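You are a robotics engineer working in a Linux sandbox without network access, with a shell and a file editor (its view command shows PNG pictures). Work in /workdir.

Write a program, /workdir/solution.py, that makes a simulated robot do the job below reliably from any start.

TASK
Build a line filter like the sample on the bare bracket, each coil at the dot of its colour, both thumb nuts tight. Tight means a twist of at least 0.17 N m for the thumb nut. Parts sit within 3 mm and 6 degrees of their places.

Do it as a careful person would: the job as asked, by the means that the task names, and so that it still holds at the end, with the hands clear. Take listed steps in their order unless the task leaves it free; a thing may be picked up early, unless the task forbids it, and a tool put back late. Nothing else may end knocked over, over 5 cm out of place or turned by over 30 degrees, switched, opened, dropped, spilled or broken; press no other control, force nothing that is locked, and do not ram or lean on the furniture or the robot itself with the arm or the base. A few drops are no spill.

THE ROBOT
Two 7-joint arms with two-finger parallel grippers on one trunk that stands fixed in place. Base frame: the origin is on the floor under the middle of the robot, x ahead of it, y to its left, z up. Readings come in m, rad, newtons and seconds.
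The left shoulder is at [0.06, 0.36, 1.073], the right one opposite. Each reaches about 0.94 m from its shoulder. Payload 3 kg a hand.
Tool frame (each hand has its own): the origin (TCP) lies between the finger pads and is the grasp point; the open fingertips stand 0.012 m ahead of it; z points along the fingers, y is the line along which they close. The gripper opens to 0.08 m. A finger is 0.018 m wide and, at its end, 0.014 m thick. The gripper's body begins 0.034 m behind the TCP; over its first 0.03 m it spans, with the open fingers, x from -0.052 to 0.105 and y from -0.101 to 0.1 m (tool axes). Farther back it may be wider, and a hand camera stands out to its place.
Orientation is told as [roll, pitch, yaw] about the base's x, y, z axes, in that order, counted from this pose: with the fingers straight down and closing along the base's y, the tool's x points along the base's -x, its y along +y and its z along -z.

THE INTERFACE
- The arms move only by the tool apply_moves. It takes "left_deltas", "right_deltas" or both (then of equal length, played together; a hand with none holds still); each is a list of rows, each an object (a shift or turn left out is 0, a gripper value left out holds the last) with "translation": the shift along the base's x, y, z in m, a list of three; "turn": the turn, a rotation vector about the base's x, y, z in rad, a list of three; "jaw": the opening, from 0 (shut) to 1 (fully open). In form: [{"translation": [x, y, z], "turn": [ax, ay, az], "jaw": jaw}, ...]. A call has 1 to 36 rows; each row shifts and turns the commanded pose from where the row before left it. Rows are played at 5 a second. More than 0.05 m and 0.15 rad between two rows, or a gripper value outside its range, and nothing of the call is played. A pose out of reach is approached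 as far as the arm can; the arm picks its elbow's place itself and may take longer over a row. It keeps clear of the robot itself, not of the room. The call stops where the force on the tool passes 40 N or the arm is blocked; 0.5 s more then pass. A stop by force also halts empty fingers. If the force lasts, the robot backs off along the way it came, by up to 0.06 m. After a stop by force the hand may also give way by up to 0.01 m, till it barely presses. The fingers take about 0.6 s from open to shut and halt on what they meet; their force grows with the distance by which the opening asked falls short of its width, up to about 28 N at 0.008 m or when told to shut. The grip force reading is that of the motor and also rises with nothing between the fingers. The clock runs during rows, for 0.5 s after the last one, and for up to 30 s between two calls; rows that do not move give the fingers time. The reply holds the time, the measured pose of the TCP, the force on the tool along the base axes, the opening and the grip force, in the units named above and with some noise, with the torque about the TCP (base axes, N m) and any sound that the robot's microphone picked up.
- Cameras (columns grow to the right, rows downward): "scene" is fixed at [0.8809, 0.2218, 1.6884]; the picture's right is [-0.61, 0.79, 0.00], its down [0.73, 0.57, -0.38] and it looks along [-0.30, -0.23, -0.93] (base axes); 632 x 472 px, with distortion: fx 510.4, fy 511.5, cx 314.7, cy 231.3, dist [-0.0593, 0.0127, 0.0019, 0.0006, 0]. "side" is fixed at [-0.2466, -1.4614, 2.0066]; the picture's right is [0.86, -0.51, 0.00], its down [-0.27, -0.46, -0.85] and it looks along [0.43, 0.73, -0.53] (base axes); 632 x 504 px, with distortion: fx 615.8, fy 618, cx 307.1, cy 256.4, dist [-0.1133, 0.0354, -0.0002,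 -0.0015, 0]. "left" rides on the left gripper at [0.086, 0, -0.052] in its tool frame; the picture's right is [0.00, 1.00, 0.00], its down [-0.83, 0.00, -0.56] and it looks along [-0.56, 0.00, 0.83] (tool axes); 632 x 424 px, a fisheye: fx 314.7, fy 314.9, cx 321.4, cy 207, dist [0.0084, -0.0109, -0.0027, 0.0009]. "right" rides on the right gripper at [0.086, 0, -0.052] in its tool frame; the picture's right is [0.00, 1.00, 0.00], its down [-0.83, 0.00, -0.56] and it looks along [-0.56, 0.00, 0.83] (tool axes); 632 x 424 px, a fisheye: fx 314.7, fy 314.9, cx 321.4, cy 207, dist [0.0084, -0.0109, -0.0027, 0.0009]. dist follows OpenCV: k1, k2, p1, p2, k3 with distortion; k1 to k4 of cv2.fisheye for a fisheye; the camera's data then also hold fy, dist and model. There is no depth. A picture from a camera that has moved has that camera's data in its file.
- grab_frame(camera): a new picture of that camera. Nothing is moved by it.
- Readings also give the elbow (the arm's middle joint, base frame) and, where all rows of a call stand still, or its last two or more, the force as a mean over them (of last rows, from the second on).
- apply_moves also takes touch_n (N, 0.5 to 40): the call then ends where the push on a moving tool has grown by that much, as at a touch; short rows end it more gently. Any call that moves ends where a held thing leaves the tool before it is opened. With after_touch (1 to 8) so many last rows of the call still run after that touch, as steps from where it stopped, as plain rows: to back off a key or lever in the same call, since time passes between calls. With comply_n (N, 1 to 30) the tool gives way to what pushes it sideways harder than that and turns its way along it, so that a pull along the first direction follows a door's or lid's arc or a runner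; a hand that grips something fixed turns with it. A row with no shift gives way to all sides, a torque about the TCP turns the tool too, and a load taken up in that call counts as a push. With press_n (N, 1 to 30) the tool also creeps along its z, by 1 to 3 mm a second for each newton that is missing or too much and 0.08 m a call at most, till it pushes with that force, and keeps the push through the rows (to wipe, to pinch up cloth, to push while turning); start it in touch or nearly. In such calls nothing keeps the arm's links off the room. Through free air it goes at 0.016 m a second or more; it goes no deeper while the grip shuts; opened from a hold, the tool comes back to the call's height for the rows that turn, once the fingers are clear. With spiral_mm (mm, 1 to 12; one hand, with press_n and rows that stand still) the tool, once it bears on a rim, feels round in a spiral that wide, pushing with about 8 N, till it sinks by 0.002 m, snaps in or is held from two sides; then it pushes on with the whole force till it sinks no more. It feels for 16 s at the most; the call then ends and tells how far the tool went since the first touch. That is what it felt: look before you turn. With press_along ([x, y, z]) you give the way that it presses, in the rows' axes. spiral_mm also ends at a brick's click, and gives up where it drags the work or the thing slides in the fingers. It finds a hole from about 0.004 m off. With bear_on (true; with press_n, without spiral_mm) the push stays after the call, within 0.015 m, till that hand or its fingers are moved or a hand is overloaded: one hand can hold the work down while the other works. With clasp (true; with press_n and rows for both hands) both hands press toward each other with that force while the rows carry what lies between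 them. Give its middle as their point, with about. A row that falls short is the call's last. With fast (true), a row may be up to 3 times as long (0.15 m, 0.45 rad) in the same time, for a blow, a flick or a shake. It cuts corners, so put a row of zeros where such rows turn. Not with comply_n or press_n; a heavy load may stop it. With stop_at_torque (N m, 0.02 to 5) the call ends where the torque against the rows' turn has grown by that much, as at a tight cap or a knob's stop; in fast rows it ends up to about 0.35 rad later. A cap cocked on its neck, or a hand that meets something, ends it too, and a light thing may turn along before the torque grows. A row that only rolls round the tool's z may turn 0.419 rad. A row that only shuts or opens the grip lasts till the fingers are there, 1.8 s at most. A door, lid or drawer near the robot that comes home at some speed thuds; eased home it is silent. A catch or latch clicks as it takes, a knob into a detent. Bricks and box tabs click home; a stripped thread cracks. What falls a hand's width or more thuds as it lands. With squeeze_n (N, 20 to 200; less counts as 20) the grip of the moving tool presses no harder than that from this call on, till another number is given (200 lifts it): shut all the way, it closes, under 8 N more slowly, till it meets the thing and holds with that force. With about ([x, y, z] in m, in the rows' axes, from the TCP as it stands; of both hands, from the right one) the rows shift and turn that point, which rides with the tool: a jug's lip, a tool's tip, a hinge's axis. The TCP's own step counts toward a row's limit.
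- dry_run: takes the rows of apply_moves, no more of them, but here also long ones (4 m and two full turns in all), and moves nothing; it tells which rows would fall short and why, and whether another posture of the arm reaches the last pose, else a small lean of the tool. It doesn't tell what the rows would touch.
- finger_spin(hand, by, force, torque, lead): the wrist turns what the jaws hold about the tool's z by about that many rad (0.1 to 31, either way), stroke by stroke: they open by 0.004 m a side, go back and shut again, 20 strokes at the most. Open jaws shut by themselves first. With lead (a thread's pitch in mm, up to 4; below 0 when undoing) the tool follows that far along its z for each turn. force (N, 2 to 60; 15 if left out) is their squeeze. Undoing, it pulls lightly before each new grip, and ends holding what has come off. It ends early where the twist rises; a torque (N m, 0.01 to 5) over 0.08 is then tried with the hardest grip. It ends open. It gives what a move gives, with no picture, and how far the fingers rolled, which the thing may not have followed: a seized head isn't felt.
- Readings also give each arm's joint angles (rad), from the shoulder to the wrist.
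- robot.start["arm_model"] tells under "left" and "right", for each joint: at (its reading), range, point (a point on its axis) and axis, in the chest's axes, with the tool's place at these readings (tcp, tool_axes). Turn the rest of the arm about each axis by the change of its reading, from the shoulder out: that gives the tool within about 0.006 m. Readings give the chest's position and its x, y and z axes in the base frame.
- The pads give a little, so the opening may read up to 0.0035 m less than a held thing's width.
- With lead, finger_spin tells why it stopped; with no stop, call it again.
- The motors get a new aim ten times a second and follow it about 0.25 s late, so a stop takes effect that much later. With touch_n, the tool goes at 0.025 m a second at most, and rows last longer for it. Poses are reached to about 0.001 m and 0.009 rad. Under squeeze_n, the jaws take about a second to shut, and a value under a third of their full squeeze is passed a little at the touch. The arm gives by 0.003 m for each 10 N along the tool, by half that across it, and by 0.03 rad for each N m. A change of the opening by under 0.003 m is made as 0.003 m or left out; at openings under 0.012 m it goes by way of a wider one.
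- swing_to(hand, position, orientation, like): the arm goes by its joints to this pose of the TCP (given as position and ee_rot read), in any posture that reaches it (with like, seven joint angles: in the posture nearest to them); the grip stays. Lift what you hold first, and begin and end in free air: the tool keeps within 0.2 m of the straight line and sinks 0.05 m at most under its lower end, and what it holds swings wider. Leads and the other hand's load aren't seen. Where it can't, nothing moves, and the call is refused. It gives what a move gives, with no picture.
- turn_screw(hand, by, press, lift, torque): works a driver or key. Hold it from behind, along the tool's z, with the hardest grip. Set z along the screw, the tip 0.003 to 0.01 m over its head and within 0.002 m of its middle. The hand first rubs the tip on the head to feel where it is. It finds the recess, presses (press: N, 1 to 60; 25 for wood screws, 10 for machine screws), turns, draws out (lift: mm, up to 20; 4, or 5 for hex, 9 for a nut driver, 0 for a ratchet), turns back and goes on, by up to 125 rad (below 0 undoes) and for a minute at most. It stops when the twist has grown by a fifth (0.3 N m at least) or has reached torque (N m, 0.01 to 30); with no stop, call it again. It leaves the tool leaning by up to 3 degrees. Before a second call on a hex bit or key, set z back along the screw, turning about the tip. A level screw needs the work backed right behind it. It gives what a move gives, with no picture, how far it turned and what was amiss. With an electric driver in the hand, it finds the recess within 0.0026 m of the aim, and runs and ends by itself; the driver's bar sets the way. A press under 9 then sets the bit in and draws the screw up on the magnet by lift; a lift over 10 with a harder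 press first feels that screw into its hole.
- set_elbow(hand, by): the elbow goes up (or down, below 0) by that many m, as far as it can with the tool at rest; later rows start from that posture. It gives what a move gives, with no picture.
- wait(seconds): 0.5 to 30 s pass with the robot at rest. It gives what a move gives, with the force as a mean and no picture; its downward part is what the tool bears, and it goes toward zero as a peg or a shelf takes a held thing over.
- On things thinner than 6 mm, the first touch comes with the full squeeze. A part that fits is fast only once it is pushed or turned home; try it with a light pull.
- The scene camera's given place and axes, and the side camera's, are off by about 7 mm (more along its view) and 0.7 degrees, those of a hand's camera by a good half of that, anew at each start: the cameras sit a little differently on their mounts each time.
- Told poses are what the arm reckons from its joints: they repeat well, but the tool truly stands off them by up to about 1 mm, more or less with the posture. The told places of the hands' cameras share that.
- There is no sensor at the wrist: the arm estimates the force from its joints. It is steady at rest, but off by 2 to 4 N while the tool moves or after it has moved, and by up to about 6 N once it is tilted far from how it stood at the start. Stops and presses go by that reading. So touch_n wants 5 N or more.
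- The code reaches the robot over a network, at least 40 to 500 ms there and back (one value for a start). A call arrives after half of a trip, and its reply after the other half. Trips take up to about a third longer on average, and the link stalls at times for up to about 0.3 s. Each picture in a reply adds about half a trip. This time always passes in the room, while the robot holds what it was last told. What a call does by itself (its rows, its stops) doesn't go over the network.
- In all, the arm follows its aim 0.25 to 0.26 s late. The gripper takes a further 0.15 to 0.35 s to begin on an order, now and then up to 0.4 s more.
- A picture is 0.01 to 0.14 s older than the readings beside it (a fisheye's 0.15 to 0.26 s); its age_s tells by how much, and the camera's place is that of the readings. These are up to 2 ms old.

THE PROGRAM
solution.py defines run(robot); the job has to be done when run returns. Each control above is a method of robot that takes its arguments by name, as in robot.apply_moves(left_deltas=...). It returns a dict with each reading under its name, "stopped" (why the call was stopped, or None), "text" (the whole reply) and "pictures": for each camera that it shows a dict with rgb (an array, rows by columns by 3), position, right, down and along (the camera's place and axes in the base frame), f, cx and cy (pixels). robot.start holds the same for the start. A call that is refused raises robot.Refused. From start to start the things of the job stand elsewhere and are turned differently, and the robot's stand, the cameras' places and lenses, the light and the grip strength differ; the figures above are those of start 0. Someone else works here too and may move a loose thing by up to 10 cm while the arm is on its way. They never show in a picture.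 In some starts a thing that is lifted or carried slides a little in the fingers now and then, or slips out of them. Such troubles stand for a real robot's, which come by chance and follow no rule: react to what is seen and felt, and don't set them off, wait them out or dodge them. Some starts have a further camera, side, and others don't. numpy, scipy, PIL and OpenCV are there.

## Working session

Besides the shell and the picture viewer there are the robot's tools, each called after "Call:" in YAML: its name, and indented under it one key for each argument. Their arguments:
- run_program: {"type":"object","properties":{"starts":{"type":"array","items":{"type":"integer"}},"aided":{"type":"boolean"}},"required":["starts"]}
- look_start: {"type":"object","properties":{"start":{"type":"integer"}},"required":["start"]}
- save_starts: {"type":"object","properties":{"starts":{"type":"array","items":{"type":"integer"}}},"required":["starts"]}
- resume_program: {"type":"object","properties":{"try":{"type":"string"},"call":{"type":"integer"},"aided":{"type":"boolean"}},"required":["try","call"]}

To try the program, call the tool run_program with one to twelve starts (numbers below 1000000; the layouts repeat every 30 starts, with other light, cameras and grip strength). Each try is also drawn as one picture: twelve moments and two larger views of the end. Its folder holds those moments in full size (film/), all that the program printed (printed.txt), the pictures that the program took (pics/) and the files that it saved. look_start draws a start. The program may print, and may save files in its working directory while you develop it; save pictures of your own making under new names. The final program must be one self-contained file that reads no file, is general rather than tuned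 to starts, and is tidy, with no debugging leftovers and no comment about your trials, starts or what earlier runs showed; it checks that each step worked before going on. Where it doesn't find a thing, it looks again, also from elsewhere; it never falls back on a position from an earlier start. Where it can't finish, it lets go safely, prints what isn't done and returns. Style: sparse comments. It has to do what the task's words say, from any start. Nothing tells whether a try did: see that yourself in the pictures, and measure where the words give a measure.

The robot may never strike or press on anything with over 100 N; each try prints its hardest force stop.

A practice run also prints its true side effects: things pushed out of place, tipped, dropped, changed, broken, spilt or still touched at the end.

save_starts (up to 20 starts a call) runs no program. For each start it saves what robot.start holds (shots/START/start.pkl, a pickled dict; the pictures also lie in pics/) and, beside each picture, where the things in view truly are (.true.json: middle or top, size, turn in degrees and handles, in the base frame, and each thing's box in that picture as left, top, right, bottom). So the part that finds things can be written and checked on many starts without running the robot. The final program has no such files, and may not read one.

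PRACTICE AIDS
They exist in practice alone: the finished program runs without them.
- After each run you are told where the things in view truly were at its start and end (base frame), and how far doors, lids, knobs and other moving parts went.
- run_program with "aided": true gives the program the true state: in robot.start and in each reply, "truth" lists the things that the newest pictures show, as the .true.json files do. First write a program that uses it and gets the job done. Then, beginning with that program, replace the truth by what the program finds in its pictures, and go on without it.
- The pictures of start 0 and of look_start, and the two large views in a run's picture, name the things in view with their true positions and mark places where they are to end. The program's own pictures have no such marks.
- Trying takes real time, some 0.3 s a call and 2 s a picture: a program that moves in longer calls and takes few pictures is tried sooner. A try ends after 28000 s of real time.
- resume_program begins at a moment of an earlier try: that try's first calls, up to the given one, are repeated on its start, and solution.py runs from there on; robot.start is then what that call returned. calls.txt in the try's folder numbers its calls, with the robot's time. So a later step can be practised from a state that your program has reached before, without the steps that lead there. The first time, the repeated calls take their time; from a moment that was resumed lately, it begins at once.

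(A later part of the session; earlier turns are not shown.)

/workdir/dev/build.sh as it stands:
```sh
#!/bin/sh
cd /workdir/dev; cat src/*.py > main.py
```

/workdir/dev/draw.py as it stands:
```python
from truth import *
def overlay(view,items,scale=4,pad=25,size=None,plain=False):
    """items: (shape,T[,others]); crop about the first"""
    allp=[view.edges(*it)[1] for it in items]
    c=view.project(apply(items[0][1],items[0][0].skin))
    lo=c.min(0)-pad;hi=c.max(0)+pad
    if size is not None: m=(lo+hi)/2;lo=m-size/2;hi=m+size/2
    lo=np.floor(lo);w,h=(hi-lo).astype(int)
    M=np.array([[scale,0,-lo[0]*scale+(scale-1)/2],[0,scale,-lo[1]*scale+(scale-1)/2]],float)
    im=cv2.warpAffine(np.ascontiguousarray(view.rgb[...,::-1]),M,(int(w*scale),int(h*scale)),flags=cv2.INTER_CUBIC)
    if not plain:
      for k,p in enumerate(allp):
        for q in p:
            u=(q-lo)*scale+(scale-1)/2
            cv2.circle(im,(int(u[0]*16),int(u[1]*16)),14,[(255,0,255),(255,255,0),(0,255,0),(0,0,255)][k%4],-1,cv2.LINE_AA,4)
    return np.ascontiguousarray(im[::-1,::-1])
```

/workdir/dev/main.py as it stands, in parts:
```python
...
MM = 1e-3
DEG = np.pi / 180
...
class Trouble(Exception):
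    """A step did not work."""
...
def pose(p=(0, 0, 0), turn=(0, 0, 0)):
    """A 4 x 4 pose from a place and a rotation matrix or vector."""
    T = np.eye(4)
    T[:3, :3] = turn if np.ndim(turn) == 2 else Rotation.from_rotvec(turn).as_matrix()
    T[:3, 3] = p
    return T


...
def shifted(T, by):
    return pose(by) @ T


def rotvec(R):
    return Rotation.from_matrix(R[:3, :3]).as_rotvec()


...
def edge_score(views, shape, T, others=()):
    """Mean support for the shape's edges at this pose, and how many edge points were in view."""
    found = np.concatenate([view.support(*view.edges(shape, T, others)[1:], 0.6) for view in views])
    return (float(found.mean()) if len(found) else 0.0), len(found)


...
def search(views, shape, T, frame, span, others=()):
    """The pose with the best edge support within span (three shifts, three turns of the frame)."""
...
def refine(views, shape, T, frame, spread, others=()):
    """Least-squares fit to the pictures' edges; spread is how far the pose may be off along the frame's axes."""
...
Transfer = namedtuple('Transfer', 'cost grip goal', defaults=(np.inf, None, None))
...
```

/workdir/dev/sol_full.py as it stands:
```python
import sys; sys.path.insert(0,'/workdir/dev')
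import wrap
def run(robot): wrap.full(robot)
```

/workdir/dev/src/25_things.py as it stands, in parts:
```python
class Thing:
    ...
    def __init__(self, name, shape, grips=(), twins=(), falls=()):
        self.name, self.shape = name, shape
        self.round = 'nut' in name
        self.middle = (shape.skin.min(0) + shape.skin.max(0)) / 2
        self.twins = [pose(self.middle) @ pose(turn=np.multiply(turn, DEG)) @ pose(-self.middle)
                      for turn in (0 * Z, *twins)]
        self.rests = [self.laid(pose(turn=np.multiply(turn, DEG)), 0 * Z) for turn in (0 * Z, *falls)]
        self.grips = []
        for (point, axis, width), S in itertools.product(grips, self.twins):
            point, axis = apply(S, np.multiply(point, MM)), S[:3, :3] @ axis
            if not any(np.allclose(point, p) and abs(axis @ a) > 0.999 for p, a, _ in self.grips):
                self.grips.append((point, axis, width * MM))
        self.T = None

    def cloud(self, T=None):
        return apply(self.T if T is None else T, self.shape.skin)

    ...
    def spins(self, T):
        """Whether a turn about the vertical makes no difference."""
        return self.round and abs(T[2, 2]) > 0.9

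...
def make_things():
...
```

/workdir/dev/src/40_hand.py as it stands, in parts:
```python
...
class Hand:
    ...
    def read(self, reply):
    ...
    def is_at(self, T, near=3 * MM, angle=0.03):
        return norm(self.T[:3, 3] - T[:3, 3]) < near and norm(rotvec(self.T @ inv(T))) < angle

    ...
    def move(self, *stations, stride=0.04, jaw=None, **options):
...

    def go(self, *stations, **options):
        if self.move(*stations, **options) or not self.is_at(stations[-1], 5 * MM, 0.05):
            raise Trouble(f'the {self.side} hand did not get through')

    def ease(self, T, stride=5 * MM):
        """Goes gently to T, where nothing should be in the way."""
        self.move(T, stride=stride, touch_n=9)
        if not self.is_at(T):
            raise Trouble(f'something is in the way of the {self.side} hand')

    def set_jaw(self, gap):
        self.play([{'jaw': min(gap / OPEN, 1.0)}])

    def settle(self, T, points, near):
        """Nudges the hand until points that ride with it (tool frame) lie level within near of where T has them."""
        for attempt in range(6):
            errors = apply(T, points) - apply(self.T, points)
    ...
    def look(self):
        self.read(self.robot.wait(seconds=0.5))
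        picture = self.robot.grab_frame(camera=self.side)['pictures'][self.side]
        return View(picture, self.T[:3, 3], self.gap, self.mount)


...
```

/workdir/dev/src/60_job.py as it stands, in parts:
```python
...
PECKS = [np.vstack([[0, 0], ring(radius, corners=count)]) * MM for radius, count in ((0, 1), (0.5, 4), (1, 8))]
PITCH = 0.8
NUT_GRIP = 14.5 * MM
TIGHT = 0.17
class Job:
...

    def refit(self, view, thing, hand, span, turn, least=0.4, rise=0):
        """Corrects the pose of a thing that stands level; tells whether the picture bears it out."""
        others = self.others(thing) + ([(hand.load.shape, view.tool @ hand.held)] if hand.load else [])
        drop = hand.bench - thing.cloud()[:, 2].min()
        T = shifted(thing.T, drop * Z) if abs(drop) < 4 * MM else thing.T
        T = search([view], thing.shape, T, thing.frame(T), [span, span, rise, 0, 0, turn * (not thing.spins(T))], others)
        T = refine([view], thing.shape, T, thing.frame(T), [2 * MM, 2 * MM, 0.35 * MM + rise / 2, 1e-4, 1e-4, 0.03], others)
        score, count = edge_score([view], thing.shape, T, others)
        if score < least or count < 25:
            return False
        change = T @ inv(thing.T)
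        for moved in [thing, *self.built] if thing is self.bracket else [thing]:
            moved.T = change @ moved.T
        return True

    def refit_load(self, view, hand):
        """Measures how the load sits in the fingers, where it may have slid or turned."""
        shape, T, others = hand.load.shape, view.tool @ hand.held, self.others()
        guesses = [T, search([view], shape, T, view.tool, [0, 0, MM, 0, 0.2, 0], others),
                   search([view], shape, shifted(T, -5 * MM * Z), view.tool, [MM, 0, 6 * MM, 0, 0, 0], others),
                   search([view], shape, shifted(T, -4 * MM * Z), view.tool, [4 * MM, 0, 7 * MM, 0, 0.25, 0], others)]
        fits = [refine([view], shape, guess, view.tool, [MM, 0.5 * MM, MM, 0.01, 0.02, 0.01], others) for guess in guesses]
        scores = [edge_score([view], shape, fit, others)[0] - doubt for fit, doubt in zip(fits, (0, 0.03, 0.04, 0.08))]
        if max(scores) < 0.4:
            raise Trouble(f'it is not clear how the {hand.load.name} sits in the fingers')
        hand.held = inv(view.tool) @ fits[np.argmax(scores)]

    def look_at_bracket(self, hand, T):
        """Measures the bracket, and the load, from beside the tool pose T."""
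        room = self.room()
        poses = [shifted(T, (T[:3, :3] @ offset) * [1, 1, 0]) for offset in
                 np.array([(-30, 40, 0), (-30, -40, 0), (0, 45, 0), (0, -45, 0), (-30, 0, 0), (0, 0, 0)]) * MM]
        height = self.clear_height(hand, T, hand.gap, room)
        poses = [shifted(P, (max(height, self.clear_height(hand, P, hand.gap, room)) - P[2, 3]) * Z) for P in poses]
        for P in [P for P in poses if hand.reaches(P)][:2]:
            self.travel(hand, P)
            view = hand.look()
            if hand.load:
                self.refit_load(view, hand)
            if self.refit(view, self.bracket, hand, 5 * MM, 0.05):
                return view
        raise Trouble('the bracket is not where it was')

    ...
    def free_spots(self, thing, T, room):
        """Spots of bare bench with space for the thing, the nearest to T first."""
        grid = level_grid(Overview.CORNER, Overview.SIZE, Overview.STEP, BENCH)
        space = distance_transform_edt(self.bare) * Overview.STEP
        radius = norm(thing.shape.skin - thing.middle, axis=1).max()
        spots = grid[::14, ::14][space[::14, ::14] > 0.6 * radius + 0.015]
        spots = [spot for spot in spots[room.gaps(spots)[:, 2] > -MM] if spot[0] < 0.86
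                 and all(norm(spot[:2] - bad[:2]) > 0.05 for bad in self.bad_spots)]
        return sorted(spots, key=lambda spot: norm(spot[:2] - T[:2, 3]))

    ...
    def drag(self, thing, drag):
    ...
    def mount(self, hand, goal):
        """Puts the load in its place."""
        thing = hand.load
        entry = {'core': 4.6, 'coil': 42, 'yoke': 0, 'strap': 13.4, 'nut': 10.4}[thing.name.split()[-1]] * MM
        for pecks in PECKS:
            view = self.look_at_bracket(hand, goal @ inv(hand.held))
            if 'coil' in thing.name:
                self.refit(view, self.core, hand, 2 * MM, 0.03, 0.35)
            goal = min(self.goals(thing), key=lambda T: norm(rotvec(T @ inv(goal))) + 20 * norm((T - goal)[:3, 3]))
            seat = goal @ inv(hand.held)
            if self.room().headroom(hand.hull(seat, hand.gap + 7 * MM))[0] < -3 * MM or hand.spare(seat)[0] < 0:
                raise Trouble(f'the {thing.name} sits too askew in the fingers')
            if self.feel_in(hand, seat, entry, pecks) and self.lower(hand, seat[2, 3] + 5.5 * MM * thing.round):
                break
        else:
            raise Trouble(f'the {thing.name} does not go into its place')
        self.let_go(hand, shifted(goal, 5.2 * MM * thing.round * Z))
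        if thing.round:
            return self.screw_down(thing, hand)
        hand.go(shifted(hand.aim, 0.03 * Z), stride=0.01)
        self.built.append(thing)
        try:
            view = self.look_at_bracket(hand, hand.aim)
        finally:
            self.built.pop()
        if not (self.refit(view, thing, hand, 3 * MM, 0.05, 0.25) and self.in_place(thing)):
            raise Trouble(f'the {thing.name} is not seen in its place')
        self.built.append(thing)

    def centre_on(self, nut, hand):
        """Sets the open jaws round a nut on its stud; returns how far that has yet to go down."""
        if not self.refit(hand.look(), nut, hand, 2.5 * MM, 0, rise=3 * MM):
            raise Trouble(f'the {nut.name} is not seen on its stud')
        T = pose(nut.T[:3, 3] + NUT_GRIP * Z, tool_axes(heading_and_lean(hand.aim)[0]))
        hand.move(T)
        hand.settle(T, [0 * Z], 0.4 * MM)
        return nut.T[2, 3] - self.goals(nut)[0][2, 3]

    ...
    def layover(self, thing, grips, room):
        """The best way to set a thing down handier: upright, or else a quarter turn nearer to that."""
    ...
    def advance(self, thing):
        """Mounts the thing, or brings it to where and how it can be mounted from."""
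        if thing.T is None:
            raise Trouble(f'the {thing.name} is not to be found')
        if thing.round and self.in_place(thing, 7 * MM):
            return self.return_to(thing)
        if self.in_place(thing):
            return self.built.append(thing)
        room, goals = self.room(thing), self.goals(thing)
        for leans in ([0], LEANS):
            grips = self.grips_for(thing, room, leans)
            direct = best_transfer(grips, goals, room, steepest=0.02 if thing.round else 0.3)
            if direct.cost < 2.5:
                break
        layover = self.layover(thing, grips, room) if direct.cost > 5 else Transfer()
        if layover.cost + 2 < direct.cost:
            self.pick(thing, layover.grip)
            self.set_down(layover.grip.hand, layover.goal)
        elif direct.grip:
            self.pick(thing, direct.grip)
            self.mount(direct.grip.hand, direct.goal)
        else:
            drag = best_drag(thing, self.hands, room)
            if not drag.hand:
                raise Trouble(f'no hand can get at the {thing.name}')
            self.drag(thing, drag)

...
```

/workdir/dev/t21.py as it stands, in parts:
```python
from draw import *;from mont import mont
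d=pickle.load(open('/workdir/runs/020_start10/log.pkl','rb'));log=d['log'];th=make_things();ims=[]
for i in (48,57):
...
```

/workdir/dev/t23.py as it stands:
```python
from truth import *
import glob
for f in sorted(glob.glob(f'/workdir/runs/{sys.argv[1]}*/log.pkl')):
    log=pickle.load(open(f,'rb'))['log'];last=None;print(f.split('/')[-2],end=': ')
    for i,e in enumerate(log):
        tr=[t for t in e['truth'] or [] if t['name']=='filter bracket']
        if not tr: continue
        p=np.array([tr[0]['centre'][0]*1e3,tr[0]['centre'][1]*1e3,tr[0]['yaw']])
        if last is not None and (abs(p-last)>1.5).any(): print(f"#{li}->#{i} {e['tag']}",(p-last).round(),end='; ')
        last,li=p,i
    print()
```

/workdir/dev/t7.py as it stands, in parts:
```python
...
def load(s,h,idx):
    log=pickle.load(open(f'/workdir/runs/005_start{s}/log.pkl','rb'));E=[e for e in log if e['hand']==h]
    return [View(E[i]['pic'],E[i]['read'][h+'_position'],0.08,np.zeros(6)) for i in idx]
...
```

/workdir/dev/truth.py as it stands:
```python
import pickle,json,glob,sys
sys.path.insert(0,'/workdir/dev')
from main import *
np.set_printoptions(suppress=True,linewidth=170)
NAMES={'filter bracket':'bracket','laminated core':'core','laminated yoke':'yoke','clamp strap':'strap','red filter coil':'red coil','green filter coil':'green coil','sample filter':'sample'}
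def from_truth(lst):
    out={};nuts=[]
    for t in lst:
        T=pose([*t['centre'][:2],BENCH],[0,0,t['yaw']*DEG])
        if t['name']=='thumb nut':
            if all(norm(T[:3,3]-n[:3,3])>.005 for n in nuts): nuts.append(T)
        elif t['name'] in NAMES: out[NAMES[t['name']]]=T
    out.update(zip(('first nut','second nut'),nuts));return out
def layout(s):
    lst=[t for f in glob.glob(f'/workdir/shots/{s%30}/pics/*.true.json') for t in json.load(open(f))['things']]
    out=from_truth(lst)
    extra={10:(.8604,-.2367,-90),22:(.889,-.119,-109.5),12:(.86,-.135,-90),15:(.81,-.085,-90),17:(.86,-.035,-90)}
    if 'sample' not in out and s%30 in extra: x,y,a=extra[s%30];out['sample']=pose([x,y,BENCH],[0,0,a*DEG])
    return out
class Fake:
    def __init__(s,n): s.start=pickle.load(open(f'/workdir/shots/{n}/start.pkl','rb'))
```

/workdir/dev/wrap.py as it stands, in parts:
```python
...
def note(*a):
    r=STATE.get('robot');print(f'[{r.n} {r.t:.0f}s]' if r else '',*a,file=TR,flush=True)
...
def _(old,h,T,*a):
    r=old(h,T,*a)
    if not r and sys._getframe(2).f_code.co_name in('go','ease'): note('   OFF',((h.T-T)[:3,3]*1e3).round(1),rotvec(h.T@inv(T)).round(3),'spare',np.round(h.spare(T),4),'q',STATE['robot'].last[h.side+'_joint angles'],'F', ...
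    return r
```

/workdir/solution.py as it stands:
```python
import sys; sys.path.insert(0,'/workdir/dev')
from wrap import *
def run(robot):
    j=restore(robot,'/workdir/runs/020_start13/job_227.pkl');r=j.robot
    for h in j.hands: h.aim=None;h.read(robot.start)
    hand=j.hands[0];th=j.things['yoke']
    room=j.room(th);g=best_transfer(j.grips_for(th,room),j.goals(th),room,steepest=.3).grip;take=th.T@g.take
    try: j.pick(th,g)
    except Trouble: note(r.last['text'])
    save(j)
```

```bash
cd /workdir/dev; python3 - <<'E'
p='src/60_job.py';s=open(p).read()
old=s[s.index("    def refit(self, view"):s.index("    def refit_load")]
new='''    def refit(self, view, thing, hand, spans, least, rise=0):
        """Corrects the pose of a level thing by up to one of the spans (mm); tells whether the picture bears it out."""
        others = self.others(thing) + ([(hand.load.shape, view.tool @ hand.held)] if hand.load else [])
        drop = hand.bench - thing.cloud()[:, 2].min()
        start = shifted(thing.T, drop * Z) if abs(drop) < 4 * MM else thing.T
        frame, fits = thing.frame(start), []
        for span in np.multiply(spans, MM):
            turn = 0 if thing.spins(start) else span / thing.radius
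            T = search([view], thing.shape, start, frame, [span, span, rise, 0, 0, turn], others)
            T = refine([view], thing.shape, T, frame, [2 * MM, 2 * MM, 0.35 * MM + rise / 2, 1e-4, 1e-4, 0.03], others)
            score, count = edge_score([view], thing.shape, T, others)
            moved = norm((thing.cloud(T) - thing.cloud(start))[:, :2], axis=1).mean()
            fits.append((score * (count >= 25) - 0.025 * max(0, moved / MM - 1), T))
        merit, T = max(fits, key=lambda fit: fit[0])
        if merit < least:
            return False
        change = T @ inv(thing.T)
        for part in [thing, *self.built] if thing is self.bracket else [thing]:
            part.T = change @ part.T
        return True

'''
s=s.replace(old,new)
s=s.replace("self.refit(view, self.bracket, hand, 5 * MM, 0.05)","self.refit(view, self.bracket, hand, (2, 6), 0.36)")
s=s.replace("""        view = hand.look()
        if not (self.refit(view, thing, hand, 5 * MM, 0.08, 0.5) or self.refit(view, thing, hand, 12 * MM, 0.25)):
""","""        if not self.refit(hand.look(), thing, hand, (2, 5, 12), 0.3):
""")
s=s.replace("self.refit(view, self.core, hand, 2 * MM, 0.03, 0.35)","self.refit(view, self.core, hand, (1, 2), 0.35)")
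s=s.replace("self.refit(view, thing, hand, 3 * MM, 0.05, 0.25)","self.refit(view, thing, hand, (1.5, 3), 0.25)")
s=s.replace("self.refit(hand.look(), nut, hand, 2.5 * MM, 0, rise=3 * MM)","self.refit(hand.look(), nut, hand, (3,), 0.36, rise=3 * MM)")
old=s[s.index("        guesses = [T, search([view], shape, T, view.tool, [0, 0, MM"):s.index("        if max(scores) < 0.4:")]
new='''        fits, scores = [], []
        for sunk, span, doubt in LOAD_SHIFTS:
            guess = search([view], shape, shifted(T, -sunk * Z), view.tool, span, others)
            fits.append(refine([view], shape, guess, view.tool, [MM, 0.5 * MM, MM, 0.01, 0.02, 0.01], others))
            scores.append(edge_score([view], shape, fits[-1], others)[0] - doubt)
'''
s=s.replace(old,new)
s=s.replace("PITCH = 0.8\n","""LOAD_SHIFTS = [(0, [0, 0, 0, 0, 0, 0], 0), (0, [0, 0, MM, 0, 0.2, 0], 0.03), (0, [0, MM, MM, 0.2, 0, 0], 0.04),
               (5 * MM, [MM, 0, 6 * MM, 0, 0, 0], 0.04), (0, [8 * MM, 0, MM, 0, 0, 0], 0.05),
               (4 * MM, [4 * MM, 0, 7 * MM, 0, 0.25, 0], 0.08)]
PITCH = 0.8
""")
s=s.replace("""if direct.cost > 5 else Transfer()
        if layover.cost + 2 < direct.cost:""","""if direct.cost > 3 else Transfer()
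        if layover.cost + 1 < direct.cost:""")
s=s.replace("""            if not drag.hand:
""","""            if not drag.hand:
                self.doubts.append((thing.name, thing.T[:3, 3]))
""")
s=s.replace("        radius = norm(thing.shape.skin - thing.middle, axis=1).max()\n","").replace("0.6 * radius","0.6 * thing.radius")
open(p,'w').write(s)
p='src/25_things.py';s=open(p).read()
s=s.replace("""        self.twins = [pose(self.middle)""","""        self.radius = norm(shape.skin - self.middle, axis=1).max()
        self.twins = [pose(self.middle)""")
open(p,'w').write(s)
p='src/40_hand.py';s=open(p).read()
old=s[s.index("    def go(self"):s.index("    def set_jaw")]
new='''    def go(self, *stations, **options):
        stopped = self.move(*stations, **options)
        if not stopped and not self.is_at(stations[-1]):
            stopped = self.move(stations[-1], stride=0.01)
        if stopped or not self.is_at(stations[-1], 5 * MM, 0.05):
            raise Trouble(f'the {self.side} hand did not get through')

    def ease(self, T, stride=5 * MM):
        """Goes gently to T, where nothing should be in the way."""
        for _ in range(2):
            self.move(T, stride=stride, touch_n=9)
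            if self.is_at(T):
                return
        raise Trouble(f'something is in the way of the {self.side} hand')

'''
s=s.replace(old,new)
open(p,'w').write(s)
p='wrap.py';s=open(p).read()
s=s.replace("if not r and sys._getframe(2).f_code.co_name in('go','ease'): note('   OFF',","if not r and sys._getframe(2).f_code.co_name in('go','ease'): note('   OFF',STATE['robot'].last['stopped'],")
open(p,'w').write(s)
E
sh build.sh; cat > t24.py <<'E'
from draw import *;import glob,time
class J(Job):
    def __init__(s): s.things=make_things();s.bracket=s.things['bracket'];s.built=[]
class H: pass
j=J()
for run,i in (('020_start10',12),('020_start10',36),('020_start17',32),('020_start6',41),('020_start17',33),('020_start10',48),('020_start10',57),('020_start10',23),('020_start22',15),('020_start6',22)):
    d=pickle.load(open(f'/workdir/runs/{run}/log.pkl','rb'));e=d['log'][i];v=e['view']
    for n,T in e['W'].items(): j.things[n].T=T
    h=H();h.load=e['load'] and j.things[e['load']];h.held=e['held'];h.bench=d['mounts'][e['hand']][1];t=time.time()
    if h.load:
        T=h.held.copy();j.refit_load(v,h);print(run,i,((h.held-T)[:3,3]*1e3).round(1),(rotvec(h.held@inv(T))/DEG).round(1),edge_score([v],h.load.shape,v.tool@h.held,j.others()),time.time()-t)
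    else:
        th=j.bracket if 'bracket' in e['tag'] else min([t for t in j.things.values() if t.T is not None and t.grips],key=lambda t:norm(t.T[:2,3]-v.tool[:2,3]))
        T=th.T.copy();ok=j.refit(v,th,h,(2,6) if th is j.bracket else (2,5,12),.3);print(run,i,th.name,ok,((th.T-T)[:3,3]*1e3).round(1),(rotvec(th.T@inv(T))/DEG).round(1),edge_score([v],th.shape,th.T,j.others(th)),time.time()-t)
E
python3 t24.py
```

```text
020_start10 12 [ 0.3 -4.7 -0.7] [ 8.2  0.5 -0.1] (0.7576410182997123, 132) 0.24352169036865234
020_start10 36 [-2.1  0.1 -0.3] [-0.2 -2.   0.1] (0.8545556955725515, 74) 0.18629002571105957
020_start17 32 [-4.  -0.2  0.6] [0.  0.4 0.2] (0.6858042147602429, 74) 0.18535208702087402
020_start6 41 [-0.2  0.   4.2] [-0.  -0.8 -0.2] (0.6490083691196619, 94) 0.18618369102478027
020_start17 33 bracket True [ 0.1 -0.2  0.1] [-0.   0.  -0.1] (0.6390235153991236, 168) 0.11833906173706055
020_start10 48 yoke True [ 0.4  0.7 -0.2] [0.  0.  0.1] (0.3683222628133123, 147) 0.20293545722961426
020_start10 57 yoke True [ 0.8  0.7 -0.2] [0.  0.  0.1] (0.39604811892900305, 147) 0.19219231605529785
020_start10 23 red coil False [0. 0. 0.] [ 0. -0.  0.] (0.026023960491219758, 141) 0.1708230972290039
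020_start22 15 green coil False [0. 0. 0.] [-0.  0. -0.] (0.008974799758607183, 140) 0.17338109016418457
020_start6 22 red coil False [0. 0. 0.] [0. 0. 0.] (0.026712784350627627, 139) 0.15908074378967285
```

```bash
cd /workdir; cp dev/sol_full.py solution.py
```

```text
(no output)
```

Call:
run_program:
  starts: [10,0,1,2,4,5,7,9,11,12]
  aided: true

```text
start 10: the program ran to its end; ended at 1956 s after 893 calls; force stops 0; side effects: none; picture: runs/024_start10/film.png
truly, at the start (base frame, m): filter bracket middle [0.773, 0.008, 0.81], turned -83.0 degrees; laminated core middle [0.676, 0.201, 0.788], turned 84.0 degrees; laminated yoke middle [0.799, -0.119, 0.767], turned 142.0 degrees; clamp strap middle [0.755, 0.215, 0.764], turned -98.0 degrees; red filter coil middle [0.712, -0.118, 0.78], turned -71.0 degrees; green filter coil middle [0.834, 0.199, 0.78], turned -148.0 degrees; thumb nut middle [0.692, -0.209, 0.766], turned 20.0 degrees; thumb nut middle [0.879, -0.1, 0.766], turned -63.0 degrees; choke core middle [0.956, 0.103, 0.778], turned -125.0 degrees; copper coil middle [0.952, 0.09, 0.778], turned -125.0 degrees; copper coil middle [0.966, 0.111, 0.778], turned -125.0 degrees; copper coil middle [0.965, 0.021, 0.778], turned -70.0 degrees; steel yoke middle [0.981, 0.085, 0.778], turned -125.0 degrees; choke core middle [0.965, 0.008, 0.778], turned -70.0 degrees; copper coil middle [0.973, -0.002, 0.778], turned -70.0 degrees
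truly, at the end (base frame, m): filter bracket middle [0.773, 0.008, 0.81], turned -83.0 degrees; laminated core middle [0.773, 0.008, 0.804], turned 97.0 degrees; laminated yoke middle [0.774, 0.006, 0.839], turned -83.0 degrees; clamp strap middle [0.774, 0.008, 0.845], turned -83.0 degrees; red filter coil middle [0.77, 0.032, 0.81], turned 97.0 degrees; green filter coil middle [0.776, -0.016, 0.81], turned 97.0 degrees; thumb nut middle [0.78, -0.043, 0.856], turned 57.0 degrees; thumb nut middle [0.879, -0.1, 0.766], turned -63.0 degrees
no hand can get at the second nut; looking again
no hand can get at the second nut; looking again
no hand can get at the second nut; looking again
no hand can get at the second nut; looking again
no hand can get at the second nut; looking again
no hand can get at the second nut; looking again
no hand can get at the second nut; looking again
no hand can get at the second nut; looking again
the second nut is not to be found; looking again
the second nut is not where it was; looking again
the second nut is not to be found; looking again
the second nut is not to be found; looking again
Not mounted: second nut

start 0: the program ran to its end; ended at 1141 s after 487 calls; force stops 0; side effects: none; picture: runs/024_start0/film.png
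truly, at the start (base frame, m): filter bracket middle [0.668, 0.128, 0.81], turned 106.0 degrees; laminated core middle [0.703, -0.052, 0.788], turned -56.0 degrees; laminated yoke middle [0.796, 0.231, 0.767], turned 10.0 degrees; clamp strap middle [0.793, 0.064, 0.764], turned -114.0 degrees; red filter coil middle [0.629, -0.015, 0.78], turned 44.0 degrees; green filter coil middle [0.669, 0.342, 0.78], turned 13.0 degrees; thumb nut middle [0.627, -0.082, 0.766], turned 76.0 degrees; thumb nut middle [0.638, -0.168, 0.766], turned 42.0 degrees; sample filter middle [0.811, -0.15, 0.827], turned -89.0 degrees
truly, at the end (base frame, m): filter bracket middle [0.668, 0.127, 0.81], turned 106.0 degrees; laminated core middle [0.667, 0.127, 0.804], turned -75.0 degrees; laminated yoke middle [0.668, 0.127, 0.839], turned -74.0 degrees; clamp strap middle [0.667, 0.127, 0.845], turned -75.0 degrees; red filter coil middle [0.673, 0.104, 0.81], turned 105.0 degrees; green filter coil middle [0.662, 0.15, 0.81], turned -75.0 degrees; thumb nut middle [0.681, 0.078, 0.856], turned -21.0 degrees; thumb nut middle [0.654, 0.176, 0.856], turned 160.0 degrees
the fingers got no good hold on the yoke; looking again
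the yoke slipped out of the fingers; looking again
the yoke is not seen in its place; looking again
The filter is built and both nuts are tight.

start 1: the program ran to its end; ended at 987 s after 439 calls; force stops 0; side effects: none; picture: runs/024_start1/film.png
truly, at the start (base frame, m): filter bracket middle [0.606, 0.231, 0.81], turned -103.0 degrees; laminated core middle [0.742, 0.304, 0.788], turned 2.0 degrees; laminated yoke middle [0.648, 0.089, 0.767], turned -55.0 degrees; clamp strap middle [0.738, 0.197, 0.764], turned 126.0 degrees; red filter coil middle [0.57, 0.089, 0.78], turned 73.0 degrees; green filter coil middle [0.719, 0.379, 0.78], turned -5.0 degrees; thumb nut middle [0.6, -0.023, 0.766], turned -125.0 degrees; thumb nut middle [0.666, -0.006, 0.766], turned 62.0 degrees; sample filter middle [0.76, -0.035, 0.827], turned -90.0 degrees
truly, at the end (base frame, m): filter bracket middle [0.605, 0.231, 0.81], turned -103.0 degrees; laminated core middle [0.605, 0.231, 0.804], turned -103.0 degrees; laminated yoke middle [0.605, 0.232, 0.839], turned -103.0 degrees; clamp strap middle [0.605, 0.231, 0.845], turned 77.0 degrees; red filter coil middle [0.61, 0.255, 0.81], turned -103.0 degrees; green filter coil middle [0.599, 0.208, 0.81], turned -103.0 degrees; thumb nut middle [0.594, 0.182, 0.856], turned 125.0 degrees; thumb nut middle [0.616, 0.281, 0.856], turned -33.0 degrees
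the first nut slipped out of the fingers; looking again
the first nut slipped out of the fingers; looking again
The filter is built and both nuts are tight.

start 2: the program ran to its end; ended at 1007 s after 463 calls; force stops 0; side effects: none; picture: runs/024_start2/film.png
truly, at the start (base frame, m): filter bracket middle [0.623, 0.17, 0.81], turned -178.0 degrees; laminated core middle [0.652, 0.306, 0.788], turned -150.0 degrees; laminated yoke middle [0.671, -0.02, 0.767], turned -64.0 degrees; clamp strap middle [0.749, 0.127, 0.764], turned -92.0 degrees; red filter coil middle [0.648, 0.065, 0.78], turned -43.0 degrees; green filter coil middle [0.721, 0.408, 0.78], turned 156.0 degrees; thumb nut middle [0.573, -0.087, 0.766], turned -99.0 degrees; thumb nut middle [0.585, 0.041, 0.766], turned -92.0 degrees; sample filter middle [0.76, -0.085, 0.827], turned -90.0 degrees
truly, at the end (base frame, m): filter bracket middle [0.616, 0.153, 0.81], turned 153.0 degrees; laminated core middle [0.617, 0.153, 0.804], turned 154.0 degrees; laminated yoke middle [0.617, 0.154, 0.839], turned -26.0 degrees; clamp strap middle [0.617, 0.153, 0.845], turned 154.0 degrees; red filter coil middle [0.638, 0.142, 0.81], turned -26.0 degrees; green filter coil middle [0.595, 0.164, 0.81], turned 154.0 degrees; thumb nut middle [0.662, 0.13, 0.856], turned 180.0 degrees; thumb nut middle [0.571, 0.176, 0.856], turned -36.0 degrees
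the green coil is not where it was; looking again
the yoke slipped out of the fingers; looking again
the right hand did not get through; looking again
The filter is built and both nuts are tight.

start 4: the program ran to its end; ended at 857 s after 342 calls; force stops 0; side effects: none; picture: runs/024_start4/film.png
truly, at the start (base frame, m): filter bracket middle [0.676, 0.139, 0.81], turned 20.0 degrees; laminated core middle [0.804, 0.094, 0.788], turned 109.0 degrees; laminated yoke middle [0.78, -0.005, 0.767], turned -71.0 degrees; clamp strap middle [0.775, 0.284, 0.764], turned 11.0 degrees; red filter coil middle [0.657, 0.001, 0.78], turned 37.0 degrees; green filter coil middle [0.663, 0.247, 0.78], turned -105.0 degrees; thumb nut middle [0.626, -0.088, 0.766], turned 162.0 degrees; thumb nut middle [0.647, -0.17, 0.766], turned 159.0 degrees; sample filter middle [0.771, -0.152, 0.827], turned -97.0 degrees; flat screwdriver middle [0.983, -0.12, 0.772], turned 5.0 degrees; mobile phone middle [0.962, -0.306, 0.765], turned -71.0 degrees; hard disk middle [0.95, -0.005, 0.773], turned -84.0 degrees; choke core middle [0.906, 0.203, 0.778], turned -125.0 degrees; copper coil middle [0.902, 0.19, 0.778], turned -125.0 degrees; copper coil middle [0.916, 0.211, 0.778], turned -125.0 degrees; choke core middle [0.915, 0.108, 0.778], turned -70.0 degrees
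truly, at the end (base frame, m): filter bracket middle [0.675, 0.138, 0.81], turned 18.0 degrees; laminated core middle [0.675, 0.139, 0.804], turned -162.0 degrees; laminated yoke middle [0.674, 0.138, 0.839], turned -162.0 degrees; clamp strap middle [0.675, 0.138, 0.845], turned -162.0 degrees; red filter coil middle [0.652, 0.131, 0.81], turned 18.0 degrees; green filter coil middle [0.698, 0.146, 0.81], turned -162.0 degrees; thumb nut middle [0.627, 0.123, 0.856], turned -29.0 degrees; thumb nut middle [0.724, 0.154, 0.856], turned 143.0 degrees
The filter is built and both nuts are tight.

start 5: the program ran to its end; ended at 747 s after 351 calls; force stops 0; side effects: none; picture: runs/024_start5/film.png
truly, at the start (base frame, m): filter bracket middle [0.604, 0.247, 0.81], turned -93.0 degrees; laminated core middle [0.562, 0.396, 0.788], turned 88.0 degrees; laminated yoke middle [0.759, 0.155, 0.767], turned 175.0 degrees; clamp strap middle [0.724, 0.24, 0.764], turned -136.0 degrees; red filter coil middle [0.595, 0.094, 0.78], turned 112.0 degrees; green filter coil middle [0.704, 0.433, 0.78], turned 154.0 degrees; thumb nut middle [0.618, 0.002, 0.766], turned -105.0 degrees; thumb nut middle [0.664, 0.088, 0.766], turned 107.0 degrees; sample filter middle [0.762, -0.001, 0.827], turned -91.0 degrees; flat screwdriver middle [0.933, -0.02, 0.772], turned 5.0 degrees; mobile phone middle [0.912, -0.206, 0.765], turned -71.0 degrees
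truly, at the end (base frame, m): filter bracket middle [0.602, 0.246, 0.81], turned -94.0 degrees; laminated core middle [0.602, 0.246, 0.804], turned 86.0 degrees; laminated yoke middle [0.603, 0.246, 0.839], turned 86.0 degrees; clamp strap middle [0.603, 0.247, 0.845], turned -94.0 degrees; red filter coil middle [0.604, 0.27, 0.81], turned 86.0 degrees; green filter coil middle [0.601, 0.222, 0.81], turned 86.0 degrees; thumb nut middle [0.606, 0.297, 0.856], turned 48.0 degrees; thumb nut middle [0.598, 0.195, 0.856], turned -75.0 degrees
The filter is built and both nuts are tight.

start 7: the program ran to its end; ended at 447 s after 233 calls; force stops 0; side effects: wj yoke is still touched; picture: runs/024_start7/film.png
truly, at the start (base frame, m): filter bracket middle [0.679, 0.054, 0.81], turned -97.0 degrees; laminated core middle [0.745, 0.179, 0.788], turned 24.0 degrees; laminated yoke middle [0.69, -0.22, 0.767], turned 18.0 degrees; clamp strap middle [0.807, 0.054, 0.764], turned 84.0 degrees; red filter coil middle [0.712, -0.096, 0.78], turned -78.0 degrees; green filter coil middle [0.639, 0.294, 0.78], turned -92.0 degrees; thumb nut middle [0.635, -0.163, 0.766], turned -54.0 degrees; thumb nut middle [0.653, -0.076, 0.766], turned 27.0 degrees; choke core middle [0.906, 0.153, 0.778], turned -125.0 degrees; copper coil middle [0.902, 0.14, 0.778], turned -125.0 degrees; copper coil middle [0.916, 0.161, 0.778], turned -125.0 degrees; copper coil middle [0.915, 0.071, 0.778], turned -70.0 degrees; steel yoke middle [0.931, 0.135, 0.778], turned -125.0 degrees; choke core middle [0.915, 0.058, 0.778], turned -70.0 degrees; sample filter middle [0.81, -0.185, 0.827], turned -90.0 degrees; copper coil middle [0.923, 0.048, 0.778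], turned -70.0 degrees
truly, at the end (base frame, m): filter bracket middle [0.679, 0.054, 0.81], turned -97.0 degrees; laminated core middle [0.679, 0.054, 0.804], turned 83.0 degrees; laminated yoke middle [0.647, -0.13, 0.771], turned -20.0 degrees; clamp strap middle [0.807, 0.054, 0.764], turned 84.0 degrees; red filter coil middle [0.683, 0.078, 0.81], turned -97.0 degrees; green filter coil middle [0.676, 0.03, 0.81], turned -98.0 degrees; thumb nut middle [0.635, -0.163, 0.766], turned -54.0 degrees; thumb nut middle [0.653, -0.076, 0.766], turned 27.0 degrees; sample filter middle [0.81, -0.185, 0.827], turned -90.0 degrees; flat screwdriver middle [0.983, -0.17, 0.772], turned 5.0 degrees; hard disk middle [0.95, -0.055, 0.773], turned -84.0 degrees; choke core middle [0.915, 0.058, 0.778], turned -70.0 degrees; copper coil middle [0.923, 0.048, 0.778], turned -70.0 degrees; copper coil middle [0.915, 0.071, 0.778], turned -70.0 degrees; steel yoke middle [0.944, 0.069, 0.778], turned -70.0 degrees; copper coil middle [0.902, 0.14, 0.778], turned -125.0 degrees
the green coil slipped out of the fingers; looking again
the yoke slipped out of the fingers; looking again
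something lies where the yoke was to be set down; looking again
something lies where the yoke was to be set down; looking again
something lies where the yoke was to be set down; looking again
something lies where the yoke was to be set down; looking again
something lies where the yoke was to be set down; looking again
there is no free spot for the yoke; looking again
there is no free spot for the yoke; looking again
there is no free spot for the yoke; looking again
there is no free spot for the yoke; looking again
there is no free spot for the yoke; looking again
The hands could not be parked: there is no free spot for the yoke
Not mounted: yoke, strap, first nut, second nut

start 9: the program ran to its end; ended at 965 s after 443 calls; force stops 0; side effects: none; picture: runs/024_start9/film.png
truly, at the start (base frame, m): filter bracket middle [0.625, 0.043, 0.81], turned 79.0 degrees; laminated core middle [0.691, 0.172, 0.788], turned -23.0 degrees; laminated yoke middle [0.756, -0.091, 0.767], turned 16.0 degrees; clamp strap middle [0.741, 0.005, 0.764], turned -65.0 degrees; red filter coil middle [0.628, -0.099, 0.78], turned -180.0 degrees; green filter coil middle [0.584, 0.201, 0.78], turned 39.0 degrees; thumb nut middle [0.671, -0.152, 0.766], turned -81.0 degrees; thumb nut middle [0.611, -0.178, 0.766], turned -102.0 degrees; sample filter middle [0.759, -0.253, 0.827], turned -89.0 degrees; flat screwdriver middle [0.933, -0.22, 0.772], turned 5.0 degrees
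truly, at the end (base frame, m): filter bracket middle [0.624, 0.043, 0.81], turned 80.0 degrees; laminated core middle [0.624, 0.042, 0.804], turned 80.0 degrees; laminated yoke middle [0.624, 0.042, 0.839], turned -100.0 degrees; clamp strap middle [0.625, 0.042, 0.845], turned -100.0 degrees; red filter coil middle [0.619, 0.019, 0.81], turned 80.0 degrees; green filter coil middle [0.629, 0.066, 0.81], turned -100.0 degrees; thumb nut middle [0.615, -0.008, 0.856], turned 46.0 degrees; thumb nut middle [0.633, 0.093, 0.856], turned 114.0 degrees
the green coil is not where it was; looking again
The filter is built and both nuts are tight.

start 11: the program ran to its end; ended at 933 s after 441 calls; force stops 0; side effects: none; picture: runs/024_start11/film.png
truly, at the start (base frame, m): filter bracket middle [0.671, 0.179, 0.81], turned -92.0 degrees; laminated core middle [0.671, 0.388, 0.788], turned 101.0 degrees; laminated yoke middle [0.683, 0.037, 0.767], turned 13.0 degrees; clamp strap middle [0.776, 0.339, 0.764], turned -93.0 degrees; red filter coil middle [0.613, -0.025, 0.78], turned 141.0 degrees; green filter coil middle [0.77, 0.238, 0.78], turned -67.0 degrees; thumb nut middle [0.794, 0.057, 0.766], turned 84.0 degrees; thumb nut middle [0.693, -0.049, 0.766], turned -24.0 degrees; sample filter middle [0.803, -0.054, 0.827], turned -86.0 degrees
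truly, at the end (base frame, m): filter bracket middle [0.668, 0.178, 0.81], turned -96.0 degrees; laminated core middle [0.668, 0.178, 0.804], turned 84.0 degrees; laminated yoke middle [0.668, 0.178, 0.839], turned -97.0 degrees; clamp strap middle [0.668, 0.179, 0.845], turned -97.0 degrees; red filter coil middle [0.671, 0.202, 0.81], turned 84.0 degrees; green filter coil middle [0.666, 0.154, 0.81], turned -96.0 degrees; thumb nut middle [0.662, 0.128, 0.856], turned 143.0 degrees; thumb nut middle [0.674, 0.229, 0.856], turned -54.0 degrees
the yoke is not where it was; looking again
The filter is built and both nuts are tight.

start 12: the program ran to its end; ended at 2235 s after 1040 calls; force stops 0; side effects: none; picture: runs/024_start12/film.png
truly, at the start (base frame, m): filter bracket middle [0.72, 0.114, 0.81], turned -87.0 degrees; laminated core middle [0.757, 0.372, 0.788], turned -142.0 degrees; laminated yoke middle [0.826, 0.046, 0.767], turned 79.0 degrees; clamp strap middle [0.837, 0.166, 0.764], turned 76.0 degrees; red filter coil middle [0.71, -0.035, 0.78], turned -74.0 degrees; green filter coil middle [0.8, 0.303, 0.78], turned -129.0 degrees; thumb nut middle [0.719, -0.152, 0.766], turned 178.0 degrees; thumb nut middle [0.702, -0.086, 0.766], turned 176.0 degrees
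truly, at the end (base frame, m): filter bracket middle [0.713, 0.117, 0.81], turned -93.0 degrees; laminated core middle [0.713, 0.118, 0.804], turned -92.0 degrees; laminated yoke middle [0.712, 0.118, 0.839], turned -92.0 degrees; clamp strap middle [0.712, 0.118, 0.845], turned 87.0 degrees; red filter coil middle [0.714, 0.142, 0.81], turned -92.0 degrees; green filter coil middle [0.712, 0.094, 0.81], turned 88.0 degrees; thumb nut middle [0.709, 0.161, 0.861], turned -126.0 degrees; thumb nut middle [0.702, -0.086, 0.766], turned 176.0 degrees
the core slipped out of the fingers; looking again
the first nut slipped out of the fingers; looking again
the first nut is not seen on its stud; looking again
the first nut slipped out of the fingers; looking again
the first nut is not where it was; looking again
the first nut is not to be found; looking again
the first nut is not to be found; looking again
the first nut is not to be found; looking again
the first nut is not to be found; looking again
the first nut is not to be found; looking again
the first nut is not to be found; looking again
the first nut is not to be found; looking again
Not mounted: first nut, second nut
```

```bash
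cd /workdir/dev; python3 su.py 024; python3 t23.py 024; grep -h OFF ../runs/024*/trace.txt | cut -c1-260
```

```text
== 024_start0
[26] core l c0.7 IN
[53] red coil r c0.0 IN
[77] green coil l c0.0 IN
[100] yoke l c0.0 [107]!!the fingers got no good hold on the yoke
[138] yoke l c0.9 [147]!!the yoke slipped out of the fingers
[177] yoke l c0.9 #36load[-3.4,-0.5,3.3,-0.0,1.8,-0.3,0.66] IN [200]!!the yoke is not seen in its place
[230] yoke l c0.0 IN
[252] strap l c3.6 at50,0,13, w29 L0 T0 o41 #50load[0.0,0.1,2.7,0.1,2.0,-0.2,0.66] IN
[280] first nut r c0.4 IN tw.28 tw.34
[381] second nut l c0.7 #61load[-0.3,0.0,4.2,-0.0,0.6,0.0,0.92] IN tw.38 tw.33
== 024_start1
[26] core l c0.7 IN
[53] red coil l c0.6 #12load[0.3,-0.1,2.8,0.1,0.3,-0.0,0.78] IN
[79] green coil l c0.0 IN
[101] yoke l c1.0 IN
[123] strap l c0.3 IN
[150] first nut l c0.4 [159]!!the first nut slipped out of the fingers
[189] first nut l c0.4 [198]!!the first nut slipped out of the fingers
[228] first nut l c0.4 IN tw.30 tw.18
[326] second nut r c0.4.. IN tw.40 tw.22
== 024_start10
[26] core l c0.7 IN
[49] red coil r c0.0 SETDOWN
[63] red coil l c0.0 IN
[86] green coil l c0.7 IN
[109] yoke r c3.4 at-18,-0,14, w22 L10 T0 o80 IN
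[134] strap l c0.3 IN
[160] first nut r c0.4 IN tw.39 tw.28 [263]!!no hand can get at the second nut [293]!!no hand can get at the second nut [321]!!no hand can get at the second nut {LOCATE True  nut:[882, -101, 773]up[ 0.  0. -1.]} [349]!!no hand can get at the second nut {LOCATE True  nut:[882, -101, 773]up[ 0.  0. -1.]} [377]!!no hand can get at the second nut {LOCATE True  nut:[881, -101, 774]up[ 0. -0. -1.]} [405]!!no hand can get at the second nut {LOCATE False nut:[881, -101, 774]up[ 0. -0. -1.]} {LOCATE False nut:[881, -101, 774]up[ 0. -0. -1.]} {LOCATE False nut:[881, -101, 774]up[ 0. -0. -1.]} [485]!!no hand can get at the second nut {LOCATE False } {LOCATE False } {LOCATE False } [565]!!no hand can get at the second nut {LOCATE False nut:None} {LOCATE False nut:None} {LOCATE False nut:None} [645]!!the second nut is not to be found {LOCATE False nut:[931, 339, 773]up[-0.  0. -1.]} {LOCATE False nut:[931, 339, 773]up[-0.  0. -1.]} {LOCATE False nut:[931, 339, 773]up[-0.  0. -1.]}
[725] DRAG second nut left 40 0 [-0.09   0.002 -0.   ] #168F [728]!!the second nut is not where it was {LOCATE False nut:None} {LOCATE False nut:None} {LOCATE False nut:None} [810]!!the second nut is not to be found {LOCATE False nut:None} {LOCATE False nut:None} {LOCATE False nut:None} [891]!!the second nut is not to be found
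== 024_start11
[26] core l c0.7 IN
[49] red coil l c0.0 IN
[76] green coil l c0.0 SETDOWN
[89] green coil l c0.0 IN
[113] yoke r c0.0 SETDOWN
[127] yoke l c0.4 #19F [131]!!the yoke is not where it was
[161] yoke l c0.0 IN
[187] strap l c0.3 IN
[211] first nut l c0.4.. IN tw.53 tw.42
[325] second nut l c2.0 at-0,-0,16, w24 L15 T0 o36 SETDOWN
[339] second nut l c0.5 IN tw.44 tw.51
== 024_start12
[26] core l c0.7 [35]!!the core slipped out of the fingers
[65] core l c0.7 IN
[90] red coil l c1.5 IN
[112] green coil l c0.0 IN
[135] yoke l c3.2 at0,0,15, w62 L10 T0 o74 SETDOWN
[148] yoke l c0.0 IN
[173] strap l c2.5 at26,-0,14, w29 L0 T2 o42 IN
[198] first nut r c0.4 [208]!!the first nut slipped out of the fingers
[238] first nut r c0.4 #43load[0.6,0.1,1.6,-0.0,2.6,0.0,0.6] low! low! low! #44load[0.6,-0.2,-1.0,-0.0,2.4,-0.0,0.51] low! low! low!. low! low! STOP(the grip shut on nothing) #49F [347]!!the first nut is not seen on its stud
[377] first nut l c0.4 #59load[0.4,-0.2,0.8,0.0,2.9,0.0,0.63] [389]!!the first nut slipped out of the fingers {LOCATE False nut:[931, 437, 773]up[-0.  0. -1.]} {LOCATE False nut:[931, 437, 773]up[-0.  0. -1.]} {LOCATE False nut:[931, 440, 773]up[-0.  0. -1.]}
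[471] DRAG first nut left 40 0 [-0.09  -0.008 -0.   ] #84F [474]!!the first nut is not where it was {LOCATE False nut:None} {LOCATE False nut:None} {LOCATE False nut:None} [556]!!the first nut is not to be found {LOCATE False nut:None} {LOCATE False nut:None} {LOCATE False nut:None} [637]!!the first nut is not to be found {LOCATE False nut:None} {LOCATE False nut:None} {LOCATE False nut:None} [718]!!the first nut is not to be found {LOCATE False nut:None} {LOCATE False nut:None} {LOCATE False nut:None} [798]!!the first nut is not to be found {LOCATE False nut:None} {LOCATE False nut:None} {LOCATE False nut:None} [878]!!the first nut is not to be found {LOCATE False nut:None} {LOCATE False nut:None} {LOCATE False nut:None} [958]!!the first nut is not to be found {LOCATE False nut:None} {LOCATE False nut:None} {LOCATE False nut:None} [1038]!!the first nut is not to be found
== 024_start2
[26] core l c0.7. IN
[51] red coil l c0.4 IN
[75] green coil l c0.0 #14F [78]!!the green coil is not where it was
[108] green coil l c0.0 IN
[130] yoke l c0.6 [139]!!the yoke slipped out of the fingers
[169] yoke r c0.4 [177]!!the right hand did not get through
[207] yoke r c0.4 SETDOWN
[220] yoke r c0.0 IN
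[242] strap l c2.8 at-50,0,14, w29 L0 T0 o41 IN
[268] first nut l c0.4 IN tw.41 tw.49
[366] second nut r c0.4 IN tw.44 tw.32
== 024_start4
[26] core l c2.2 at-23,0,52, w22 L0 T2 o35 IN
[49] red coil l c0.0 IN
[73] green coil l c0.0 #15load[-2.7,0.1,1.0,0.2,-1.0,-0.1,0.84] IN
[95] yoke l c1.4 IN
[118] strap l c0.3 IN
[142] first nut l c0.4 IN tw.53 tw.49
[239] second nut l c1.0 IN tw.47 tw.44
== 024_start5
[26] core l c0.7 IN
[51] red coil l c1.4 IN
[74] green coil l c0.0 IN
[99] yoke l c1.9 at0,0,14, w22 L0 T0 o80 IN
[122] strap l c0.3 IN
[148] first nut l c0.4 IN tw.38 tw.35
[244] second nut l c0.4 IN tw.27 tw.29
== 024_start7
[26] core l c0.7 IN
[49] red coil r c1.2 SETDOWN
[63] red coil r c0.0 IN
[86] green coil l c0.0 [96]!!the green coil slipped out of the fingers
[126] green coil l c0.8 IN
[149] yoke r c0.0 [159]!!the yoke slipped out of the fingers {LOCATE True  yoke:[681, -114, 771]up[0. 1. 0.]}
[189] yoke r c0.6 SETDOWN [201]!!something lies where the yoke was to be set down SETDOWN [206]!!something lies where the yoke was to be set down SETDOWN [211]!!something lies where the yoke was to be set down SETDOWN [216]!!something lies where the yoke was to be set down SETDOWN [221]!!something lies where the yoke was to be set down [223]!!there is no free spot for the yoke [225]!!there is no free spot for the yoke [227]!!there is no free spot for the yoke [229]!!there is no free spot for the yoke [231]!!there is no free spot for the yoke [233]!!there is no free spot for the yoke
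== 024_start9
[26] core l c1.7 at-23,-0,52, w22 L0 T0 o34 IN
[49] red coil r c0.0 SETDOWN
[63] red coil r c0.0 IN
[88] green coil l c0.4 #15F [92]!!the green coil is not where it was
[122] green coil l c0.0 SETDOWN
[135] green coil l c0.0 IN
[158] yoke r c0.5 SETDOWN
[172] yoke l c0.4 IN
[196] strap r c0.7 IN
[225] first nut r c0.4. IN tw.35 tw.23
[338] second nut l c0.4 IN tw.30 tw.24
024_start0: 
024_start1: 
024_start10: 
024_start11: #41->#42 centre_on  [-1.  0. -2.]; 
024_start12: #48->#49 centre_on  [-6.  3. -5.]; 
024_start2: #57->#58 centre_on  [ -1.   1. 357.]; #58->#59 look_at  [ 0. -1. -3.]; 
024_start4: 
024_start5: 
024_start7: 
024_start9: 
[137 290s]    OFF None [ 0.1  2.5 -1.8] [ 0.005 -0.002 -0.002] spare [0.3921 2.4453] q [-0.227, -0.398, -0.141, 2.686, -0.066, 0.852, -0.312] F [1.4, 1.5, -1.1]
[27 72s]    OFF None [ 0.2  2.9 -1.4] [0.004 0.002 0.003] spare [0.1003 1.957 ] q [0.056, 0.733, 0.023, 1.541, -0.024, 0.869, 0.129] F [0.0, 0.7, -0.7]
[851 1856s]    OFF None [ 0.7  1.8 -2.5] [ 0.002 -0.009 -0.005] spare [0.3919 2.4453] q [-1.292, -0.623, 0.92, 2.655, 0.599, 0.977, -0.838] F [1.1, 0.0, -0.9]
[265 461s]    OFF None [ -1.4  -1.3 -10.8] [-0.004  0.001 -0.004] spare [0.0088 1.8774] q [0.517, 1.115, -0.007, 0.819, -0.005, 1.166, 0.202] F [-0.9, -1.3, 0.1]
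[291 489s]    OFF None [-0.4 -1.  -4.2] [-0.002  0.001  0.001] spare [0.0177 1.8759] q [0.517, 1.052, -0.005, 0.929, -0.016, 1.075, 0.204] F [-1.2, -1.2, -1.4]
[597 1211s]    OFF None [ 0.7  2.2 -2.1] [-0.002 -0.002 -0.   ] spare [0.3919 2.4456] q [-1.0, -0.473, 0.635, 2.669, 0.356, 0.895, -0.649] F [-1.3, 0.6, -1.1]
[717 1478s]    OFF None [ 1.7  2.6 -0.5] [ 0.002 -0.005  0.003] spare [0.392  2.4452] q [0.675, -0.733, -1.026, 2.635, -0.71, 1.063, 0.178] F [-0.1, -0.2, 0.2]
```

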